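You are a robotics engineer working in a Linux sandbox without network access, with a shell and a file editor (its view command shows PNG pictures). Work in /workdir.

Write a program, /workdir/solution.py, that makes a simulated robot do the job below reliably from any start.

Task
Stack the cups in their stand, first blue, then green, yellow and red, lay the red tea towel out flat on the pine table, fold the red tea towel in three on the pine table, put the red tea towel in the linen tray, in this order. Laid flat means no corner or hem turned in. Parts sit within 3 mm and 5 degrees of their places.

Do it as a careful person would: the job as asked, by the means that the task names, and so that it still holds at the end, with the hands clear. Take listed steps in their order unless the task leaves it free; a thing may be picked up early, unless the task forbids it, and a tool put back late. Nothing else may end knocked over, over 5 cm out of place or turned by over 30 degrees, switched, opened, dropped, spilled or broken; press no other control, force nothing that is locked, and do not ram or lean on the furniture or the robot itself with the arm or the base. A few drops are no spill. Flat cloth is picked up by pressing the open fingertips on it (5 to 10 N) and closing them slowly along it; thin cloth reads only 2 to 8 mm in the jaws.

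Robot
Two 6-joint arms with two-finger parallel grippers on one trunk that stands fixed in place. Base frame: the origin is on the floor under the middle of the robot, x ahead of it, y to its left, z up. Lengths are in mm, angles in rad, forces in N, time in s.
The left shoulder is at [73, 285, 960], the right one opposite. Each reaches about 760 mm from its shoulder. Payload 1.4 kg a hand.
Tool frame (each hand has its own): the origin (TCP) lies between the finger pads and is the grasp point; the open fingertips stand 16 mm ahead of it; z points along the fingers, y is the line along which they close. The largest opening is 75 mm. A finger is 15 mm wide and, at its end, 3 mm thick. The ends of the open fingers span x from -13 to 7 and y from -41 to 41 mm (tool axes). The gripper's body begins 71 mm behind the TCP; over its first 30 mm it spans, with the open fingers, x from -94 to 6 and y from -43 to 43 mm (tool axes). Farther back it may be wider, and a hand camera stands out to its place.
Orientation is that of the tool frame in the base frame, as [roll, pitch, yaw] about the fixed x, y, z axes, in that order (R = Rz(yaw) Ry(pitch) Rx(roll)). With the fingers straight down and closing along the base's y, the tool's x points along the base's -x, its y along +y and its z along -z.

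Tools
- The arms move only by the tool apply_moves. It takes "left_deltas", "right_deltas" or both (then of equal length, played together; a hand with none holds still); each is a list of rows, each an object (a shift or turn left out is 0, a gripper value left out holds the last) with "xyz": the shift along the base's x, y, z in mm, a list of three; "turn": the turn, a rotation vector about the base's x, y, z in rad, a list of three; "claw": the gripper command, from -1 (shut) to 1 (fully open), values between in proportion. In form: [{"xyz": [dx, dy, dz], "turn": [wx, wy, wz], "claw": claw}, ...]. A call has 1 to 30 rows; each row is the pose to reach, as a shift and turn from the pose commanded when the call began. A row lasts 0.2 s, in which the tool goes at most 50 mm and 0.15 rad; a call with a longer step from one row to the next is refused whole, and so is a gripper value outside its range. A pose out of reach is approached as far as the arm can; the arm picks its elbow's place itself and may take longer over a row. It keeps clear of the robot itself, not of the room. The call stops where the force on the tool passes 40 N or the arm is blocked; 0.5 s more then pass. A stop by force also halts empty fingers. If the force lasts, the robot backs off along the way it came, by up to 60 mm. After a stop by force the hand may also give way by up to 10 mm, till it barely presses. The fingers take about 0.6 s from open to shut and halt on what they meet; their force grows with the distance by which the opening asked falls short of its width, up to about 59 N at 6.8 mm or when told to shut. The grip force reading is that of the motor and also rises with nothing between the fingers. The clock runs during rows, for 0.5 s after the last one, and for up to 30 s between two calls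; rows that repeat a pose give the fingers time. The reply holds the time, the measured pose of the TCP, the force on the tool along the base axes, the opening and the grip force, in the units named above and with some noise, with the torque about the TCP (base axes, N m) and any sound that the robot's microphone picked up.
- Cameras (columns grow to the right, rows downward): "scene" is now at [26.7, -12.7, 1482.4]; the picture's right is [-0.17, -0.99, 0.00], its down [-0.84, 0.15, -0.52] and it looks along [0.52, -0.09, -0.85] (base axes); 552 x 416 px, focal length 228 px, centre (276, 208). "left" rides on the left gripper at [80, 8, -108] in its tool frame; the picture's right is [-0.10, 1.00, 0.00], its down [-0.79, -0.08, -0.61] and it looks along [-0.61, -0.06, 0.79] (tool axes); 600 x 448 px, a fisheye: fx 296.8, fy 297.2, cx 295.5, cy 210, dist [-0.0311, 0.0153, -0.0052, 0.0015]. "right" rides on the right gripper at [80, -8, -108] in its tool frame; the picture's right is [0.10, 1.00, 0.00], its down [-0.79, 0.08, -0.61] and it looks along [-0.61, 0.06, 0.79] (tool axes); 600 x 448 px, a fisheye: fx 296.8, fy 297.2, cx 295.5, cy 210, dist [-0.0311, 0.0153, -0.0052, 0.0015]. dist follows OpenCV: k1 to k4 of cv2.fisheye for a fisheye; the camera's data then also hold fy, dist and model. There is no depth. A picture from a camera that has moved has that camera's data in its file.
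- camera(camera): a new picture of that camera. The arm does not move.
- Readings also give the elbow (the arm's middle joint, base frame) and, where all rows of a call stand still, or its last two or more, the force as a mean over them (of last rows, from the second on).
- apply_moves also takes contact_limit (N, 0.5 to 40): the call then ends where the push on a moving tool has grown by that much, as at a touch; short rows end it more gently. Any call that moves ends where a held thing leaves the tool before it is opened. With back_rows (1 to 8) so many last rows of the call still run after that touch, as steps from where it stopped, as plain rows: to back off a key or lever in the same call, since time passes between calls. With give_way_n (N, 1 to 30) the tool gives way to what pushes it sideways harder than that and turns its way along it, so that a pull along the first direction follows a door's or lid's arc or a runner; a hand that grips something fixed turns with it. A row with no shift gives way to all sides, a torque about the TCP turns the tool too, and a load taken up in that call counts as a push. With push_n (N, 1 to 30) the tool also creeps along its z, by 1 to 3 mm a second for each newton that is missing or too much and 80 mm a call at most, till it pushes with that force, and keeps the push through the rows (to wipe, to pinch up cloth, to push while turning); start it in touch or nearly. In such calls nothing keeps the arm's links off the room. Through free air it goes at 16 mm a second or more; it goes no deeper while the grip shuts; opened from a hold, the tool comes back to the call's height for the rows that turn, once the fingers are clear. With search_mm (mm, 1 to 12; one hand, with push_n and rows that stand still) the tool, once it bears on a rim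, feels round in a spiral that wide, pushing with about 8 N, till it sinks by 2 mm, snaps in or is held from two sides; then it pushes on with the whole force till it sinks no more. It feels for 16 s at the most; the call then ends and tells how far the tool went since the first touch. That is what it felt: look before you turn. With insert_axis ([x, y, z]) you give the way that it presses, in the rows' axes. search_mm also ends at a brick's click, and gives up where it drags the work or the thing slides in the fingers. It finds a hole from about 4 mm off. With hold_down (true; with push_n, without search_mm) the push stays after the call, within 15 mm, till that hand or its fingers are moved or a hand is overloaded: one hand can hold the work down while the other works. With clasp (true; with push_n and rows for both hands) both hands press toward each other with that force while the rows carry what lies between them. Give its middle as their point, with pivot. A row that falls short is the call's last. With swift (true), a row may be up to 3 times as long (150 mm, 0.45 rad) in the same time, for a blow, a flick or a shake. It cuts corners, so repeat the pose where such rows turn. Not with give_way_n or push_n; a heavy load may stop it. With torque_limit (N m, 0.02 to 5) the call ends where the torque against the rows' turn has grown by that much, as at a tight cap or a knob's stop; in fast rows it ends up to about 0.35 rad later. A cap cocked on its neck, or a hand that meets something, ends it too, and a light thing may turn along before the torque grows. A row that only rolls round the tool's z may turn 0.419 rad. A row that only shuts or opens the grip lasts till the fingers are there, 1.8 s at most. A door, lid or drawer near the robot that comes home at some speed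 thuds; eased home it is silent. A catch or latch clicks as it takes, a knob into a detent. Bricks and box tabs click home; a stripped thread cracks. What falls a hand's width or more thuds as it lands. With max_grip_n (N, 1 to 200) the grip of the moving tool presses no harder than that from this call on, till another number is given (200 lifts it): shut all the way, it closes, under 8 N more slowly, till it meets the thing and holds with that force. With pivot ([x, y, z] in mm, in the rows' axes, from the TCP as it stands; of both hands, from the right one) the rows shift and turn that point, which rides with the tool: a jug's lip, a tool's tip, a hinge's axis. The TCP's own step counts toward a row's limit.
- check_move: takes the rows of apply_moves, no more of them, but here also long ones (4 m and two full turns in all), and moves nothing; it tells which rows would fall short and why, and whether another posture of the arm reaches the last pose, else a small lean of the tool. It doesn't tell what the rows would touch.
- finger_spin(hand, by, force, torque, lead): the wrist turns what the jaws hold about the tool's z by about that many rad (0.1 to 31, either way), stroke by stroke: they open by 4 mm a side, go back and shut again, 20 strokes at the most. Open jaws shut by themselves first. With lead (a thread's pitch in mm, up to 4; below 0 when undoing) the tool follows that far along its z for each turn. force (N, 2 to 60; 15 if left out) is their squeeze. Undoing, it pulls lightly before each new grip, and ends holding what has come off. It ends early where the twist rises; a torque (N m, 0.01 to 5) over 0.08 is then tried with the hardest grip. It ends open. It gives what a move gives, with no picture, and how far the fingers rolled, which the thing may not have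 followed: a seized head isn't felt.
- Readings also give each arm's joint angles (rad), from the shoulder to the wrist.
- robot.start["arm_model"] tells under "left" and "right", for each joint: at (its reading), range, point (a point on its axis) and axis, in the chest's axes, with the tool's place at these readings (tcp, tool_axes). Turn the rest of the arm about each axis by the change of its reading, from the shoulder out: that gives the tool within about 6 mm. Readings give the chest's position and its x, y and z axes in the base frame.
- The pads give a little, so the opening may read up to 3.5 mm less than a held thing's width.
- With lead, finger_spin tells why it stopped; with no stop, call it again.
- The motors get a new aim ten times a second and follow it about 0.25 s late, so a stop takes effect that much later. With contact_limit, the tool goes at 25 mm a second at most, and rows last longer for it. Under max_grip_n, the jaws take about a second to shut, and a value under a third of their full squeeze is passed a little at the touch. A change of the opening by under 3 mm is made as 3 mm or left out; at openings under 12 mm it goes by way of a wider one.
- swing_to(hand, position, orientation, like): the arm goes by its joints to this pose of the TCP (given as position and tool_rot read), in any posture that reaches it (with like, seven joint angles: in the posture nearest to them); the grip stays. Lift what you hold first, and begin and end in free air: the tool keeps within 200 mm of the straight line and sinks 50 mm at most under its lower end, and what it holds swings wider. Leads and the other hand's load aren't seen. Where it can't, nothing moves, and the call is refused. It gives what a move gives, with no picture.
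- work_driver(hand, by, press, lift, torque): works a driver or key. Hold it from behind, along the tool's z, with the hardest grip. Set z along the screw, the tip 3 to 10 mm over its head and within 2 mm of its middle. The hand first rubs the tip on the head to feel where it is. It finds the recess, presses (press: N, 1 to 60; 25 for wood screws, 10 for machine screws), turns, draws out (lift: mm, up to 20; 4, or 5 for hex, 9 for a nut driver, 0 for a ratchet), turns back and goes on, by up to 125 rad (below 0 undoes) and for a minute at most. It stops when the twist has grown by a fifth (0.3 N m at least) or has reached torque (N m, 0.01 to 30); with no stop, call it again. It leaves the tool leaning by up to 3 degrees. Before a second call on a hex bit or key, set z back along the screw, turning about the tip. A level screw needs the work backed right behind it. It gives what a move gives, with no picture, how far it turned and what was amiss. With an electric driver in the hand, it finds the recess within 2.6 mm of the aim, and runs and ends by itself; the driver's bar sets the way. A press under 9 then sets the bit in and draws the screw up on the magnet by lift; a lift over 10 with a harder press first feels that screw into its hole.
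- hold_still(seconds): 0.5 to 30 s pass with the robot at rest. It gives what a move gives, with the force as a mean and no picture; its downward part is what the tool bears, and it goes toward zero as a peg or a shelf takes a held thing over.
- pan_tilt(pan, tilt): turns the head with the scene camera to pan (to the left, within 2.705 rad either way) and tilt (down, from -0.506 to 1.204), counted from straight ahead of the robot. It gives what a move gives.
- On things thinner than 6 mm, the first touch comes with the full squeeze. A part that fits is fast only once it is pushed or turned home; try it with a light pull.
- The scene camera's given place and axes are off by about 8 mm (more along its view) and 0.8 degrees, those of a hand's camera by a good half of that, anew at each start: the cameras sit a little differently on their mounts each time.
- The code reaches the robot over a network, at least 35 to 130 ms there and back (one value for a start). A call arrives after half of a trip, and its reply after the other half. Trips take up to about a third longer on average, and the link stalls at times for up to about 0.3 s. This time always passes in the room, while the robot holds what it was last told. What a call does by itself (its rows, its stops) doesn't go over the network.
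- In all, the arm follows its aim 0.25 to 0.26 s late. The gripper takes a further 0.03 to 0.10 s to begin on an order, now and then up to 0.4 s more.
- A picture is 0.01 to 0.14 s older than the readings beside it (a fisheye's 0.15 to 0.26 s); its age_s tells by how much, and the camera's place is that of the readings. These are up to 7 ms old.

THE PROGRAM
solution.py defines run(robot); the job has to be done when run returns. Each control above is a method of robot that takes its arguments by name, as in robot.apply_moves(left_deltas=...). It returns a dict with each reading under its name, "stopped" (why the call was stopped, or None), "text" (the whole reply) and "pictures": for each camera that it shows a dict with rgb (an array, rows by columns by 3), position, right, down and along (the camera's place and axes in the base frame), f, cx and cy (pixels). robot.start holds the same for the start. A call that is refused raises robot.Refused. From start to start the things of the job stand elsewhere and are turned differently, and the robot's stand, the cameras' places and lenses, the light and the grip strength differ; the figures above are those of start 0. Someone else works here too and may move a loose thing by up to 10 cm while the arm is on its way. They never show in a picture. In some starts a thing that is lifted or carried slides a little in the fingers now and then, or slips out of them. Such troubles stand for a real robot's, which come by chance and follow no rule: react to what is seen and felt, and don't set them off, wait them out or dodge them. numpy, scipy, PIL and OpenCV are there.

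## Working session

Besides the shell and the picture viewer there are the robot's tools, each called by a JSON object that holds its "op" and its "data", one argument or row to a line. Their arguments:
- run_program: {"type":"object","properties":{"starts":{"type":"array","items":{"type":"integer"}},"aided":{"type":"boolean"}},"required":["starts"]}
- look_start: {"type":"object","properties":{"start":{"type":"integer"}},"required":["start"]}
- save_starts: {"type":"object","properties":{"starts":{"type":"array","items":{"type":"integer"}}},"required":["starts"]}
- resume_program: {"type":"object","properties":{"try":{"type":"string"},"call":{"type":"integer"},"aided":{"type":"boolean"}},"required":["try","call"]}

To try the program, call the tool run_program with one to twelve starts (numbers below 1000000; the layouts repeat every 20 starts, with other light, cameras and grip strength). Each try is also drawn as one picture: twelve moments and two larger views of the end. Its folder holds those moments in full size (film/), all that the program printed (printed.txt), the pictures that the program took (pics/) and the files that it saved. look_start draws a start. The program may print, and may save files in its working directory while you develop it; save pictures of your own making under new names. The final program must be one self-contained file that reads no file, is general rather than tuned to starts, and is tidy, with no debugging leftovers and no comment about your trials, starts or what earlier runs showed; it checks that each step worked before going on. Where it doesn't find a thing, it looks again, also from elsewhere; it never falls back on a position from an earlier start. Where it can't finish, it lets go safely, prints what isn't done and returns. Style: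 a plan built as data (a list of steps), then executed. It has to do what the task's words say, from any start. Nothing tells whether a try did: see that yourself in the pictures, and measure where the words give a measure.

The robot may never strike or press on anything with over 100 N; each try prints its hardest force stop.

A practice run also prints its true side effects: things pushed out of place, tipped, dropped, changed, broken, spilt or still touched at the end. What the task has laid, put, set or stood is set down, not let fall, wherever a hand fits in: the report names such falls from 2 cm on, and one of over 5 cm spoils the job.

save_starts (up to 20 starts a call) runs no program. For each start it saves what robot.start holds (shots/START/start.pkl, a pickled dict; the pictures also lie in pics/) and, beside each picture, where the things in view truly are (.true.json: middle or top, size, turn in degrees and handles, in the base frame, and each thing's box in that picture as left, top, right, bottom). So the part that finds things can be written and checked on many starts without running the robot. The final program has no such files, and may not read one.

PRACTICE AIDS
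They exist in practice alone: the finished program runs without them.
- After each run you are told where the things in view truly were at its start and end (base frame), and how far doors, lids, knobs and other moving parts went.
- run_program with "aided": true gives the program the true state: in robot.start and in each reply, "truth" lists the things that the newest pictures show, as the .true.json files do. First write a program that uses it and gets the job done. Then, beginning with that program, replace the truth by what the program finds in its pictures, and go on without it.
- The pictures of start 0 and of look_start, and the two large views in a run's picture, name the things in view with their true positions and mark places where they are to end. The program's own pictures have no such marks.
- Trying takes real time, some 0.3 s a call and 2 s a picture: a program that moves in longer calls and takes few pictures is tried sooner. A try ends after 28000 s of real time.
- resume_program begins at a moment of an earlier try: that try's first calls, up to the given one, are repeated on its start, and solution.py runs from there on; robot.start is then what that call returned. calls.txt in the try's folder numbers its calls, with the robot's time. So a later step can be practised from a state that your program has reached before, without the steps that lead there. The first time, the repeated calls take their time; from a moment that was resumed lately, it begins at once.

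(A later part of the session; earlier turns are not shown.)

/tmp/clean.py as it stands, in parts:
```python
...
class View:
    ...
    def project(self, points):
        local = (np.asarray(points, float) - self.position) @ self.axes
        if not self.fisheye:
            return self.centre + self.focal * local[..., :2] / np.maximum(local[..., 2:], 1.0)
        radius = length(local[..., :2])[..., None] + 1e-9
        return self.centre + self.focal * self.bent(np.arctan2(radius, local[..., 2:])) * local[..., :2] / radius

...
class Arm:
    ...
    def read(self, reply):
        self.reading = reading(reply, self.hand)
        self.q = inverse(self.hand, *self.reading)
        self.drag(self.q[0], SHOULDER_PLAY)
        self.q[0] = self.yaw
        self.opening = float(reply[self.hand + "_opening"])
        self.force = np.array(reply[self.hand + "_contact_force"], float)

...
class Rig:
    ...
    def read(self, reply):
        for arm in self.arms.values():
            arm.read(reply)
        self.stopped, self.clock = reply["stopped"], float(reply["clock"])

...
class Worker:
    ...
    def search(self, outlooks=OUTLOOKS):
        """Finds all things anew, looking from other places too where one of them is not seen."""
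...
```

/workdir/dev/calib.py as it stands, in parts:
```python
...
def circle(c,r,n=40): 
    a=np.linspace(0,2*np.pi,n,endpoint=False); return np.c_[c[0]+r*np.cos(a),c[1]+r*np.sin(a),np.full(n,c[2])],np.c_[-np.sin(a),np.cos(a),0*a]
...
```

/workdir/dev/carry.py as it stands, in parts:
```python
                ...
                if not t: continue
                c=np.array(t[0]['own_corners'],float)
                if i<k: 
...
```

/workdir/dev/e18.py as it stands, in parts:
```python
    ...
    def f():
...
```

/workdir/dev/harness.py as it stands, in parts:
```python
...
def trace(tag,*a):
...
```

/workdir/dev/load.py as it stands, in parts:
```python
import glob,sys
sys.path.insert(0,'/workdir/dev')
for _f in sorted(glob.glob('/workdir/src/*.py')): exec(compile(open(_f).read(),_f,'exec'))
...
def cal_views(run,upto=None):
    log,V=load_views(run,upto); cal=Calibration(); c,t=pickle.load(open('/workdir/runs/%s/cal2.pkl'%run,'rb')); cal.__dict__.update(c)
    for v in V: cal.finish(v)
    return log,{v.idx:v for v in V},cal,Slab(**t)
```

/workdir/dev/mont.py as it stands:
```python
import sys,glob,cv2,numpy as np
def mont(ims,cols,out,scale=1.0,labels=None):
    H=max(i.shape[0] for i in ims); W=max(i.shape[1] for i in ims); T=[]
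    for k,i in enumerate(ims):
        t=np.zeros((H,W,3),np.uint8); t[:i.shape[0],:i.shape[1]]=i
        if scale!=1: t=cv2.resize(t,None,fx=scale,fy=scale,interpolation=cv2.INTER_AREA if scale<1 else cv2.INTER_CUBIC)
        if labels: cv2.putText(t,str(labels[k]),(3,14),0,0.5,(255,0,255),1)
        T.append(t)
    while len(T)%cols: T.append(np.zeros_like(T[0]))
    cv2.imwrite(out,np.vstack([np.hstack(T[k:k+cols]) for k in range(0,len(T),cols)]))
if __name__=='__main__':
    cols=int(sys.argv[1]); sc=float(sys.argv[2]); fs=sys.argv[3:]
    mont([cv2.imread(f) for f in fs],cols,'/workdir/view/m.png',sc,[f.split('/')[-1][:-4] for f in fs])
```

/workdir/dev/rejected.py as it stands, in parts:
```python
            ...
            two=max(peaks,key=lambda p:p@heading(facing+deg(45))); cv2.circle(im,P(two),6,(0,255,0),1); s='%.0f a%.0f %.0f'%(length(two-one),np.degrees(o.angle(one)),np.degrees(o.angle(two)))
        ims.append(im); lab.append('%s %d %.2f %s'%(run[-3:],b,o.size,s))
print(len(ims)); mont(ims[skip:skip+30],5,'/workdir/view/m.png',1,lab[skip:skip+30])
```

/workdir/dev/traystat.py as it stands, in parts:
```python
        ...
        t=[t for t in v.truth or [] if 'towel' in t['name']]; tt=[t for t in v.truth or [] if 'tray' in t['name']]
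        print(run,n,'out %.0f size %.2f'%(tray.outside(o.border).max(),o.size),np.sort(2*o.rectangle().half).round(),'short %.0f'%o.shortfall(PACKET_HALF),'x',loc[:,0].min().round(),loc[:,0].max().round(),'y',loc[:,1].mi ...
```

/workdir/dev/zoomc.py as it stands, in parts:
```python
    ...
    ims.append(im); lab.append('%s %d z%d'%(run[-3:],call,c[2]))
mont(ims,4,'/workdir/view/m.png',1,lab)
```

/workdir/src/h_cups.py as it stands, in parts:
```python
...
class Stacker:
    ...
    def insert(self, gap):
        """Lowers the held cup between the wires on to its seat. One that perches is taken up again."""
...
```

```bash
cd /workdir && cat > dev/traypic.py <<'EOF'
# traypic.py RUN_startN:call,call ... : tray region of scene pictures, raw and plan
import sys,re; sys.path.insert(0,'/workdir/dev')
from load import *
ims=[];lab=[]
for a in sys.argv[1:]:
    run,calls=a.split(':'); calls=[int(c) for c in calls.split(',')]
    log,V,cal,table=cal_views(run,set(calls))
    for i,v in V.items():
        if v.fisheye: continue
        t=[t for t in v.truth or [] if 'towel' in t['name']]
        c=np.mean(t[0]['own_corners'],0)
        if c[2]>800:
            p=v.project(c[None])[0]; im=cv2.resize(cv2.getRectSubPix(np.ascontiguousarray(v.rgb[...,::-1]),(150,150),(float(p[0]),float(p[1])+20)),(380,380),interpolation=cv2.INTER_CUBIC)
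        else:
            ys=np.arange(c[1]+190,c[1]-190,-1.); xs=np.arange(c[0]+190,c[0]-190,-1.)
            g=np.dstack([*np.meshgrid(xs,ys,indexing='ij'),np.full((len(xs),len(ys)),752.)]); px=v.project(g).astype(np.float32)
            im=cv2.remap(v.rgb[...,::-1],px[...,0],px[...,1],cv2.INTER_CUBIC).copy()
            for k,c in enumerate(t[0]['own_corners']):
                p=(int((ys[0]-c[1])),int((xs[0]-c[0]))); cv2.circle(im,p,3,(255,255,0),1); cv2.putText(im,'%d z%d'%(k,c[2]-740),(p[0]+3,p[1]-3),0,0.4,(255,255,0),1)
        ims.append(im); lab.append('%s %d %.2f'%(run[-3:],i,t[0]['lies_open']))
mont(ims,4,'/workdir/view/m.png',1,lab)
EOF
python3 dev/traypic.py 048_start190:312,324,331,347,494,506,513,529 048_start197:635; awk '$1>=312 && $1<=331' runs/048_start190/trace.txt | grep -v tinge | cut -c1-200
```

```text
312 651s standspots [[-12.3   3.    0. ]]
312 651s SURVEY 0.34 [161.  300.8] 292.18 8.39 lane 80.0 TRUE 0.36 top 752 [[481,-64,741],[325,-60,751],[326,230,742],[483,229,741]] sides [156 290 157 293]
312 651s DONE fold the towel in three
313 651s standspots [[-8.3 -1.   0. ]]
313 651s SURVEY 0.34 [161.  300.5] 292.13 8.0 lane 80.0 TRUE 0.36 top 752 [[481,-64,741],[325,-60,751],[326,230,742],[483,229,741]] sides [156 290 157 293]
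315 656s sharpen left [480.9 234.1 742. ] [-1.8 -5.6  0. ]
318 661s pressed pos [413.6 187.  766.7] err [-0.8  1.5  4.7] rot [0.6 0.4 0.2] F [ 1.3 -0.3 20.8] open 75.1
319 664s pinched pos [412.7 190.4 767.3] err [-1.7  4.9  5.3] rot [ 1.5  0.5 -0.8] F [ 0.1  1.6 20.9] open 4.4
320 665s PINCH left 75.0 14.0 False roll -14 lean 1 elbow 1.61 4.1
322 669s standspots [[-8.3 -1.   0. ]]
324 676s peek
326 683s smooth pos [382.3 409.1 775.7] err [9.3 2.9 7.7] rot [ 0.5 -1.7  0.2] F [-0.4 -0.8 11.8] open 4.1
327 684s smoothed pos [352.2 416.3 779.6] err [28.  10.1 11.7] rot [ 1.4 -5.4  1.2] F [ 5.2 -0.7  9.6] open 74.0
330 690s standspots [[-8.3 -1.   0. ]]
330 690s SURVEY 0.27 [268.4 160. ] 1009.89 46.64 lane 80.0 TRUE 0.26 top 780 [[536,488,747],[529,359,747],[297,324,761],[326,474,760]] sides [129 235 153 211]
331 690s standspots [[-12.3   3.    0. ]]
331 690s TRAY 1.99 0.26 [156.1 261.9] 51.73 TRUE 0.26 top 780 [[536,488,747],[529,359,747],[297,324,761],[326,474,760]] sides [129 235 153 211]
331 690s draw -131.72 9.13
```

View /workdir/view/m.png

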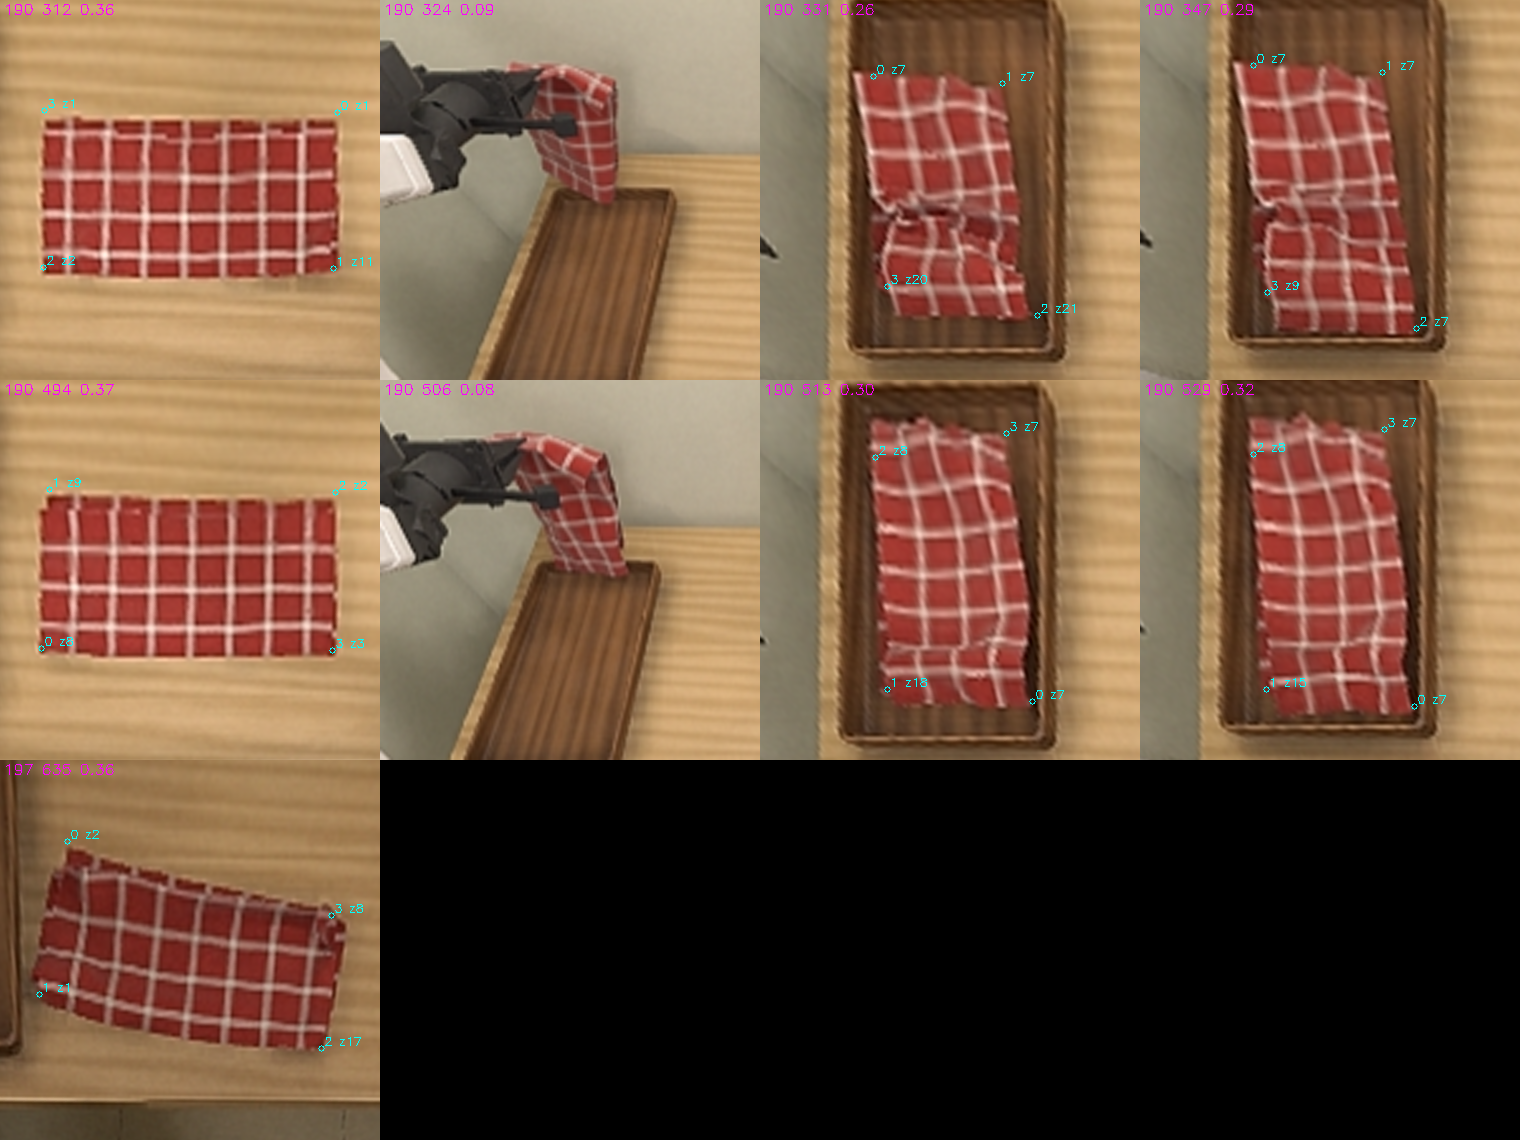

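```bash
cd /workdir && cat > dev/farhem.py <<'EOF'
import sys,re,glob,numpy as np
rows=[]
for run in sys.argv[1:]:
  for d in sorted(glob.glob('/workdir/runs/%s_*'%run)):
    L=open(d+'/trace.txt').read().splitlines(); st={}
    for l in L:
        p=l.split()
        if len(p)<4: continue
        if p[2]=='DO': st={'do':p[3]}
        if p[2]=='away': st['span']=float(p[6]); st['inset']=float(p[5])
        if p[2] in('smooth','smoothed') and st.get('do')=='away':
            st[p[2]]=[np.array(x.split(),float) for x in re.findall(r'pos \[([^\]]*)\]',l)]; st[p[2]+'F']=[np.array(x.split(),float) for x in re.findall(r'F \[([^\]]*)\]',l)]
        if p[2]=='SURVEY' and 'TRUE' in l and 'smoothed' in st:
            m=re.search(r'TRUE ([\d.]+) top (\d+) (\[\[.*?\]\])',l); op=float(m[1]); c=np.array(eval(m[3]),float)
            if op>=0.92:
                o=np.argsort(-c[:,0]); f=c[o[:2]]; f=f[np.argsort(-f[:,1])]; n=c[o[2:]]; n=n[np.argsort(-n[:,1])]
                a,b=st['smooth'],st['smoothed']; opening=min((300-st['span'])/2+12,75)
                print(d[-3:],p[0],'span %.0f inset %.0f open %.0f moved %.0f %.0f (of %.0f) Fz %.1f %.1f | hem %.0f near %.0f sides %.0f %.0f z %d %d | outer finger - corner y %.0f %.0f x %.0f %.0f'%(st['span'],st['inset'],opening,b[0][1]-a[0][1],a[1][1]-b[1][1],opening/2,st['smoothedF'][0][2],st['smoothedF'][1][2],np.linalg.norm(f[0]-f[1]),np.linalg.norm(n[0]-n[1]),*np.linalg.norm(f-n,axis=1),*(f[:,2]-741),b[0][1]+opening/2-f[0,1],f[1,1]-(b[1][1]-opening/2),b[0][0]-f[0,0],b[1][0]-f[1,0]))
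            st={}
EOF
python3 dev/farhem.py 039 042 048
```

```text
141 269 span 225 inset 10 open 49 moved 14 19 (of 25) Fz 1.6 3.2 | hem 290 near 293 sides 448 435 z 0 13 | outer finger - corner y -0 16 x -23 -32
142 373 span 216 inset 10 open 54 moved 18 22 (of 27) Fz 3.3 5.1 | hem 279 near 282 sides 430 432 z 0 3 | outer finger - corner y -4 33 x -26 -20
142 421 span 222 inset 10 open 51 moved 18 18 (of 26) Fz 2.5 6.3 | hem 290 near 281 sides 435 432 z 0 0 | outer finger - corner y 6 11 x -27 -25
142 460 span 221 inset 10 open 51 moved 18 20 (of 26) Fz 3.3 6.7 | hem 286 near 281 sides 425 431 z 0 0 | outer finger - corner y 6 15 x -23 -26
143 412 span 215 inset 10 open 55 moved 22 21 (of 27) Fz 3.0 4.0 | hem 259 near 283 sides 417 436 z 0 0 | outer finger - corner y 37 21 x -12 -36
143 479 span 220 inset 10 open 52 moved 20 22 (of 26) Fz 2.0 5.6 | hem 279 near 281 sides 429 435 z 0 0 | outer finger - corner y 9 31 x 1 -48
144 635 span 188 inset 10 open 68 moved 27 25 (of 34) Fz 4.5 6.2 | hem 243 near 274 sides 398 426 z 0 0 | outer finger - corner y 41 25 x -12 -23
145 282 span 219 inset 10 open 52 moved 18 14 (of 26) Fz 3.5 3.1 | hem 292 near 295 sides 442 443 z 0 0 | outer finger - corner y 20 -11 x -32 -30
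146 655 span 204 inset 10 open 60 moved 26 24 (of 30) Fz 4.0 3.1 | hem 288 near 288 sides 425 444 z 12 0 | outer finger - corner y -13 42 x -38 -56
147 313 span 212 inset 10 open 56 moved 13 12 (of 28) Fz 3.0 2.1 | hem 293 near 292 sides 443 443 z 0 2 | outer finger - corner y -8 8 x -23 -29
148 665 span 204 inset 10 open 60 moved 19 12 (of 30) Fz 4.0 2.9 | hem 286 near 279 sides 425 426 z 0 1 | outer finger - corner y 22 -12 x -33 -25
149 732 span 228 inset 10 open 48 moved 12 23 (of 24) Fz 2.9 1.6 | hem 264 near 292 sides 423 441 z 0 0 | outer finger - corner y 21 23 x -14 -33
150 330 span 216 inset 10 open 54 moved 12 14 (of 27) Fz 4.4 2.3 | hem 292 near 284 sides 433 442 z 0 0 | outer finger - corner y -10 11 x -28 -37
151 405 span 215 inset 45 open 55 moved 23 22 (of 27) Fz 2.4 4.3 | hem 282 near 285 sides 422 438 z 15 15 | outer finger - corner y -5 35 x -55 -60
151 511 span 213 inset 45 open 56 moved 26 21 (of 28) Fz 1.5 5.5 | hem 284 near 258 sides 383 422 z 0 9 | outer finger - corner y -1 29 x -64 -52
151 548 span 195 inset 45 open 64 moved 27 31 (of 32) Fz 1.6 4.5 | hem 280 near 252 sides 381 429 z 0 10 | outer finger - corner y -1 33 x -58 -59
153 362 span 226 inset 45 open 49 moved 18 26 (of 24) Fz 5.4 6.1 | hem 271 near 289 sides 442 433 z 0 0 | outer finger - corner y 2 40 x -71 -67
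153 401 span 227 inset 45 open 48 moved 20 22 (of 24) Fz 7.8 4.2 | hem 267 near 288 sides 440 438 z 10 0 | outer finger - corner y 15 31 x -61 -66
154 282 span 207 inset 10 open 59 moved 19 17 (of 29) Fz 2.8 3.1 | hem 272 near 278 sides 432 443 z 0 2 | outer finger - corner y 27 4 x -58 -20
154 323 span 218 inset 10 open 53 moved 14 12 (of 27) Fz 3.1 2.6 | hem 292 near 294 sides 444 441 z 0 2 | outer finger - corner y 8 -3 x -29 -17
155 287 span 220 inset 10 open 52 moved 12 11 (of 26) Fz 2.3 3.0 | hem 292 near 293 sides 440 444 z 0 1 | outer finger - corner y -3 6 x -34 -32
156 288 span 209 inset 10 open 57 moved 12 21 (of 29) Fz 3.3 4.5 | hem 277 near 280 sides 420 423 z 0 0 | outer finger - corner y -6 28 x -30 -49
156 342 span 210 inset 10 open 57 moved 13 20 (of 28) Fz 4.3 5.0 | hem 275 near 291 sides 432 424 z 0 0 | outer finger - corner y -12 37 x -21 -30
157 289 span 212 inset 10 open 56 moved 26 24 (of 28) Fz 3.0 3.3 | hem 288 near 291 sides 444 434 z 1 0 | outer finger - corner y 2 22 x -27 -40
158 326 span 217 inset 10 open 53 moved 21 19 (of 27) Fz 2.3 2.4 | hem 267 near 294 sides 376 424 z 0 0 | outer finger - corner y 7 37 x 8 -23
158 366 span 237 inset 10 open 44 moved 15 16 (of 22) Fz 3.9 3.0 | hem 284 near 294 sides 427 442 z 0 11 | outer finger - corner y 11 14 x -21 -35
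159 345 span 214 inset 45 open 55 moved 26 23 (of 27) Fz 4.7 5.4 | hem 294 near 291 sides 443 440 z 0 0 | outer finger - corner y -7 31 x -69 -74
159 489 span 228 inset 45 open 48 moved 22 21 (of 24) Fz 2.4 3.1 | hem 281 near 294 sides 437 430 z 5 1 | outer finger - corner y 22 14 x -66 -73
159 532 span 208 inset 45 open 58 moved 28 25 (of 29) Fz 3.6 6.0 | hem 287 near 293 sides 432 444 z 1 0 | outer finger - corner y 6 24 x -60 -70
163 320 span 223 inset 10 open 50 moved 15 17 (of 25) Fz 4.3 4.6 | hem 272 near 289 sides 430 425 z 1 0 | outer finger - corner y 13 24 x -20 -30
163 375 span 216 inset 10 open 54 moved 22 23 (of 27) Fz 3.4 3.6 | hem 290 near 292 sides 441 446 z 2 0 | outer finger - corner y 1 28 x -23 -41
169 687 span 209 inset 10 open 57 moved 18 20 (of 29) Fz 4.7 0.4 | hem 277 near 290 sides 445 423 z 5 0 | outer finger - corner y 9 17 x -20 -14
171 351 span 219 inset 45 open 52 moved 21 21 (of 26) Fz 3.6 5.4 | hem 275 near 292 sides 432 436 z 8 0 | outer finger - corner y 14 23 x -42 -61
152 398 span 218 inset 10 open 53 moved 14 12 (of 26) Fz 5.3 2.8 | hem 291 near 293 sides 447 438 z 0 0 | outer finger - corner y 8 -5 x -35 -28
181 427 span 216 inset 10 open 54 moved 19 18 (of 27) Fz 3.1 3.4 | hem 267 near 227 sides 414 418 z 0 2 | outer finger - corner y 31 7 x -25 -24
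182 293 span 232 inset 10 open 46 moved 11 16 (of 23) Fz 2.5 4.9 | hem 276 near 286 sides 412 428 z 4 0 | outer finger - corner y 12 15 x -20 -13
182 394 span 204 inset 10 open 60 moved 17 20 (of 30) Fz 3.2 4.4 | hem 282 near 288 sides 409 435 z 10 3 | outer finger - corner y -0 19 x -38 -33
184 541 span 216 inset 10 open 54 moved 26 20 (of 27) Fz 1.2 6.7 | hem 274 near 262 sides 417 421 z 7 7 | outer finger - corner y 29 10 x -30 -8
184 629 span 209 inset 10 open 57 moved 26 23 (of 29) Fz 1.1 7.7 | hem 235 near 265 sides 397 435 z 0 6 | outer finger - corner y 62 10 x -6 -25
184 893 span 194 inset 10 open 65 moved 23 24 (of 32) Fz 2.7 4.9 | hem 247 near 271 sides 412 418 z 0 3 | outer finger - corner y 19 40 x 3 -19
185 534 span 220 inset 10 open 52 moved 24 22 (of 26) Fz 3.1 3.2 | hem 269 near 293 sides 407 424 z 0 0 | outer finger - corner y 32 13 x -16 -32
185 606 span 223 inset 10 open 50 moved 24 21 (of 25) Fz 1.2 3.2 | hem 268 near 292 sides 407 425 z 0 8 | outer finger - corner y 34 14 x -13 -29
186 436 span 190 inset 10 open 67 moved 21 17 (of 34) Fz 2.0 2.9 | hem 253 near 275 sides 432 408 z 5 0 | outer finger - corner y 17 28 x -36 -0
186 532 span 208 inset 10 open 58 moved 18 18 (of 29) Fz 0.7 2.1 | hem 258 near 289 sides 438 410 z 1 0 | outer finger - corner y 1 43 x -25 -6
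186 792 span 193 inset 10 open 65 moved 26 22 (of 33) Fz 3.3 3.2 | hem 259 near 294 sides 436 416 z 6 0 | outer finger - corner y 17 29 x -15 -33
187 912 span 225 inset 10 open 50 moved 13 17 (of 25) Fz 4.2 3.8 | hem 282 near 279 sides 432 420 z 7 13 | outer finger - corner y -7 25 x -20 -14
188 354 span 217 inset 10 open 54 moved 19 17 (of 27) Fz 0.6 1.9 | hem 292 near 291 sides 441 437 z 5 0 | outer finger - corner y 25 -9 x -61 -23
190 285 span 220 inset 10 open 52 moved 12 17 (of 26) Fz 3.9 0.3 | hem 296 near 294 sides 443 447 z 0 0 | outer finger - corner y -12 15 x -17 -33
190 467 span 217 inset 10 open 54 moved 12 16 (of 27) Fz 4.8 1.6 | hem 291 near 293 sides 439 446 z 8 1 | outer finger - corner y -4 8 x -19 -31
190 760 span 232 inset 10 open 46 moved 16 18 (of 23) Fz 3.6 1.7 | hem 272 near 279 sides 439 436 z 10 0 | outer finger - corner y 4 34 x -21 -25
193 258 span 224 inset 45 open 50 moved 20 15 (of 25) Fz 6.7 7.5 | hem 283 near 263 sides 417 427 z 0 2 | outer finger - corner y 1 20 x -69 -56
193 303 span 226 inset 45 open 49 moved 18 23 (of 24) Fz 7.5 3.7 | hem 284 near 267 sides 417 436 z 0 0 | outer finger - corner y 0 30 x -62 -61
193 420 span 228 inset 45 open 48 moved 17 19 (of 24) Fz 5.8 3.7 | hem 283 near 273 sides 420 425 z 0 6 | outer finger - corner y 4 20 x -79 -52
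197 336 span 241 inset 10 open 42 moved 18 12 (of 21) Fz 2.3 2.9 | hem 287 near 273 sides 412 444 z 6 0 | outer finger - corner y 22 -1 x -43 -36
197 608 span 232 inset 10 open 46 moved 12 10 (of 23) Fz 1.3 2.1 | hem 275 near 292 sides 441 431 z 1 7 | outer finger - corner y 2 20 x -20 -27
199 310 span 238 inset 45 open 43 moved 20 16 (of 22) Fz 4.6 5.8 | hem 281 near 293 sides 435 401 z 0 1 | outer finger - corner y 19 14 x -65 -41
199 349 span 221 inset 45 open 51 moved 19 21 (of 26) Fz 4.7 4.2 | hem 280 near 290 sides 430 426 z 0 0 | outer finger - corner y 11 23 x -51 -68
199 591 span 232 inset 45 open 46 moved 19 19 (of 23) Fz 3.7 3.7 | hem 282 near 285 sides 435 441 z 13 3 | outer finger - corner y 21 11 x -63 -59
```

```bash
cd /workdir && grep -n "class Slip" -B6 -A4 src/*.py | head -40; grep -n "EASY_ELBOW" src/*.py; grep -n "Spot(" src/h_cups.py src/g_worker.py | head; cat dev/edit.py; grep -n "Refused" src/*.py
```

```text
src/a_geometry.py-24-
src/a_geometry.py-25-
src/a_geometry.py-26-class Failure(Exception):
src/a_geometry.py-27-    """A step could not be done."""
src/a_geometry.py-28-
src/a_geometry.py-29-
src/a_geometry.py:30:class Slip(Failure):
src/a_geometry.py-31-    """A thing was not where it was thought to be, or did not stay in the fingers; worth another try."""
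src/a_geometry.py-32-
src/a_geometry.py-33-
src/a_geometry.py-34-# ---------------------------------------------------------------- geometry
src/a_geometry.py:95:SHOULDER_PLAY, EASY_ELBOW = 0.0027, 1.1
src/h_cups.py:89:        return 0.2 * np.abs(q[4:]).sum() + 2 * max(EASY_ELBOW - 0.15 - q[2], 0) + 3 * self.has_failed(pose)
src/i_pinching.py:70:            cost += 4 * max(EASY_ELBOW - q[2], 0) ** 2
def sub(path, old, new):
    path='/workdir/'+path; s=open(path).read(); assert s.count(old)==1, (path, s.count(old), old[:70]); open(path,'w').write(s.replace(old,new))
def between(path, start, end, new):
    path='/workdir/'+path; s=open(path).read(); assert s.count(start)==1,(path,start,s.count(start)); a=s.index(start); b=s.index(end,a+1) if end else len(s); open(path,'w').write(s[:a]+new+s[b:])
src/f_motion.py:149:        except self.robot.Refused:
```

```bash
cd /workdir && cat src/g_worker.py; sed -n '/    def stack(/,$p' src/h_cups.py
```

```text
# ---------------------------------------------------------------- looking round and getting about

SURVEY = (((300, -330, 1000), 0, 15), ((340, -290, 875), 0, 25), ((330, -300, 1120), 0, 40), ((470, -300, 990), 0, 48),
          ((390, -260, 975), 55, 20), ((370, -380, 975), -50, 15), ((300, -170, 975), 20, 0), ((255, -290, 975), 0, 0))
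OUTLOOKS = ((0, 0, 0), (10, 60, 35), (-30, -50, 60))
PARK = ((250, -450, 980), -35, 12)
LIMB = 42.0 * np.array([[0, 0, -1], [0.8, 0, -0.6], [-0.8, 0, -0.6], [0, 0.8, -0.6], [0, -0.8, -0.6]])


def sided(hand, position, yaw, lean):
    """A pose given for the right hand, in degrees, or its mirror image for the left."""
    side = 1 if hand == "right" else -1
    return np.array(position, float) * [1, side, 1], tool(side * deg(yaw), deg(lean))


def shifted(pose, shift):
    return pose[0] + shift, pose[1]


def within_reach(arm, pose):
    """Joint angles for a pose; one that is too far off is drawn in towards the shoulder."""
    q, inward = arm.solve(pose), unit(level(SHOULDER[arm.hand] - pose[0]))
    if q[2] < JOINT_LOW[2] + 0.04:
        far, near = 0.0, 256.0
        while near - far > 1:
            middle = (far + near) / 2
            far, near = (middle, near) if arm.solve(shifted(pose, middle * inward))[2] < JOINT_LOW[2] + 0.04 else (far, middle)
        q = arm.solve(shifted(pose, near * inward))
    return np.clip(q, JOINT_LOW + 0.04, JOINT_HIGH - 0.04)


def joint_line(hand, start, end):
    way = length(forward(hand, end)[0] - forward(hand, start)[0])
    return list(np.linspace(start, end, int(max(np.abs(end - start).max() / 0.11, way / 36)) + 2)[1:])


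class Worker:
    """Keeps track of the room and takes the hands through it."""

    def __init__(self, robot):
        self.rig = Rig(robot)
        self.arms = self.rig.arms
        self.room = None

    def tour(self, poses, outlook):
        """Pictures of both hands' cameras from poses that lie above everything on the table,
        moved by the outlook, and last one of the scene camera with the hands parked."""
        views = []
        for pose in [(np.add(position, outlook), yaw, lean) for position, yaw, lean in poses] + [PARK]:
            goals = {hand: within_reach(arm, sided(hand, *pose)) for hand, arm in self.arms.items()}
            self.rig.follow({hand: joint_line(hand, self.arms[hand].goal, q) for hand, q in goals.items()})
            views += [self.rig.look(hand) for hand in HANDS]
        return views + [self.rig.look("scene")]

    def calibrate(self):
        """Finds the table, corrects arms and cameras against it, and takes stock of what is on it."""
        self.rig.read(self.rig.robot.pan_tilt(pan=0.0, tilt=1.02))
        for outlook in OUTLOOKS:
            views = self.tour(SURVEY, outlook)
            table = best_rectangle(views[-1], views[-1].features(), np.array([510.0, 0.0]), (420, 720), TABLE_HALF,
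                                   TABLE_Z, deg(np.arange(-8, 8.1, 1)))
            agree = self.rig.calibration.solve(views, table)
            trace("AGREE", *agree.values())
            if min(agree.values()) > 0.2:
                break
        else:
            raise Failure("the cameras do not agree on the table")
        self.room = Room(table)
        if self.take_stock(views):
            self.search(OUTLOOKS[::-1])

    def take_stock(self, views):
        """Finds all things in the views of a tour; returns the names of those that are not seen."""
        room, table = self.room, self.room.table
        room.board = find_board(views[-1], table) or room.board
        tray = first(find_tray(view, table, 0.7 if view.fisheye else 0.4) for view in views[::-1])
        room.tray = tray or room.tray
        cups = {colour: find_cup(colour, views, table) for colour in CUP_CHROMA if colour not in room.stacked}
        hidden = [cup.world(CUP_BODY) for cup in cups.values() if cup]
        stand = first(find_stand(views, table, hidden, list(CUP_CHROMA)[:len(room.stacked) + more]) for more in (0, 1))
        if stand:
            room.move_stand(stand)
            for colour in list(cups)[:1]:
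                if shows_cup(views, colour, room.seat(0, seat_height(len(room.stacked))).position):
                    room.stacked[colour] = min(range(4), key=lambda gap: room.seat(gap, 0).axes[0, 0])
                    del cups[colour]
        room.cups = {colour: cup for colour, cup in cups.items() if cup}
        room.find_heap(views)
        for colour, cup in room.cups.items(): trace("found", colour, cup, cup.sure)
        trace("STOCK", room.stand, list(room.stacked))
        things = {"tray": tray, "stand": stand, **{colour + " cup": cup for colour, cup in cups.items()}}
        return [name for name, thing in things.items() if thing is None]

    def search(self, outlooks=OUTLOOKS):
        """Finds all things anew, looking from other places too where one of them is not seen."""
        for outlook in outlooks:
            self.park()
            missing = self.take_stock(self.tour(SURVEY[3:], outlook))
            if not missing:
                return
        raise Failure("not to be seen: " + ", ".join(missing))

    def stand_moves(self, view):
        """None if the scene camera shows the stand in its place, else the spots where it may be now."""
        room = self.room
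        spots = stand_spots([view], room.table, list(room.stacked))
        trace("standspots", np.array([spot - room.stand.position for spot in spots]))
        away = unit(level(room.stand.position - view.position))
        shifts = [level(spot - room.stand.position) for spot in spots]
        return None if any(length(shift - 0.45 * (shift @ away) * away) < 17 for shift in shifts) else spots

    def all_in_place(self):
        """Whether the scene camera shows the loose cups, the heap and the stand where they are thought to be."""
        room, view = self.room, self.rig.look("scene")
        room.board = find_board(view, room.table) or room.board
        heap = room.grid[room.heap > 0] + room.heap[room.heap > 0][:, None] / 2 * UP
        return (all([shows_cup([view], colour, upright(cup).position, 0.42) for colour, cup in room.cups.items()])
                and view.look(cloth_mask(view), heap).sum() > 0.7 * len(heap) and self.stand_moves(view) is None)

    def follow_stock(self, view):
        """Follows, with the scene camera, the tray, the board and the pile of cups."""
        room = self.room
        room.tray = find_tray(view, room.table, 0.85) or room.tray
        room.board = find_board(view, room.table) or room.board
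        spots = self.stand_moves(view)
        if room.stacked and spots:
            room.move_stand(replace(room.stand, position=spots[0]))

    def body_points(self, hand, q, points):
        """World points of the hand, of what it holds (points, in tool axes) and of the forearm."""
        elbow, wrist, centre = chain(hand, q)[0][2:5] + self.rig.calibration.shift[hand]
        arm = np.vstack([np.linspace(centre, wrist, 4), np.linspace(wrist, elbow, 10)])
        return np.vstack([carried(self.arms[hand].pose_at(q), points), (arm[:, None] + LIMB).reshape(-1, 3)])

    def fits(self, hand, pose, heights, points, gap=4.0, margin=0.07):
        """Whether the hand reaches a pose and has room there."""
        q = self.arms[hand].solve(pose)
        return joint_margin(q) > margin and self.room.clearance(heights, self.body_points(hand, q, points)) > gap

    def route(self, hand, pose, without=(), load=None, wary=True):
        """Joint track that rises, crosses as low as is clear, and comes down on the pose."""
        arm = self.arms[hand]
        heights, points = self.room.heights(without, 16.0, wary), hand_points(75.0)
        points = points if load is None else np.vstack([points, load])
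        ends = arm.pose_at(arm.goal), pose
        for top in np.arange(min(end[0][2] for end in ends), 1150, 12.0):
            lifts = [[within_reach(arm, (at_height(position, z), axes))
                      for z in np.linspace(position[2], max(position[2], top), int(max(top - position[2], 0) / 24) + 2)]
                     for position, axes in ends]
            across = [lifts[0][-1]] + joint_line(hand, lifts[0][-1], lifts[1][-1])
            fine = np.linspace(across[0], across[-1], 3 * len(across))
            if all(self.room.clearance(heights, self.body_points(hand, q, points)) > 12 for q in fine):
                return lifts[0][1:] + across + lifts[1][::-1]
        raise Failure("no free way for the %s hand" % hand)

    def travel(self, hand, pose, claw=None, **options):
        track = self.route(hand, pose, **options)
        if not self.rig.follow({hand: track + track[-1:]}, None if claw is None else {hand: [claw]}):
            raise Slip("the %s hand was stopped on its way" % hand)

    def part_arms(self, hands, wanted):
        """Draws the hands, step by step, out of the other arm's way, till the gap is as wanted."""
        heights, points = self.room.heights({"towel"}), hand_points(75.0)
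        for hand in list(hands) * 5:
            arm, other = self.arms[hand], self.arms[OTHER[hand]]
            if arm_gap(hand, arm.q, other.q) > wanted:
                return
            steps = [shifted(arm.pose, 25 * unit(way)) for way in product((-1, 0, 1), repeat=3) if any(way)]
            steps = [pose for pose in steps if self.fits(hand, pose, heights, points, margin=0.03)]
            trace("part", hand, arm_gap(hand, arm.q, other.q), len(steps))
            if steps:
                self.rig.move(hand, max(steps, key=lambda pose: arm_gap(hand, arm.solve(pose), other.q)), free=False)

    def park(self, hands=HANDS):
        """Takes the open hands out of the scene camera's view of the table."""
        for gap in (-8.0, 25.0, 45.0, 60.0):
            away = [hand for hand in hands if length(self.arms[hand].pose[0] - sided(hand, *PARK)[0]) > 30]
            if away:
                self.part_arms(away, gap)
                self.rig.follow({hand: self.route(hand, sided(hand, *PARK)) for hand in away}, {hand: [1.0] for hand in away})

    def grip(self, hand, claw, force=200.0):
        """Works the fingers with the arm at rest; returns the opening."""
        self.rig.call([{hand: (self.arms[hand].aim, claw)}] * 3, {"max_grip_n": force})
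        return self.arms[hand].opening
    def stack(self, colour):
        for _ in range(20):
            self.worker.park()
            if colour not in self.room.stacked and not self.worker.all_in_place():
                self.worker.search()
            try:
                if colour not in self.room.stacked:
                    self.advance(colour)
            except Slip as slip:
                trace("SLIP", slip)
                print("Trying again:", slip)
                self.clear()
                self.worker.search()
            if colour in self.room.stacked:
                return
        raise Failure("the %s cup could not be stacked" % colour)
```

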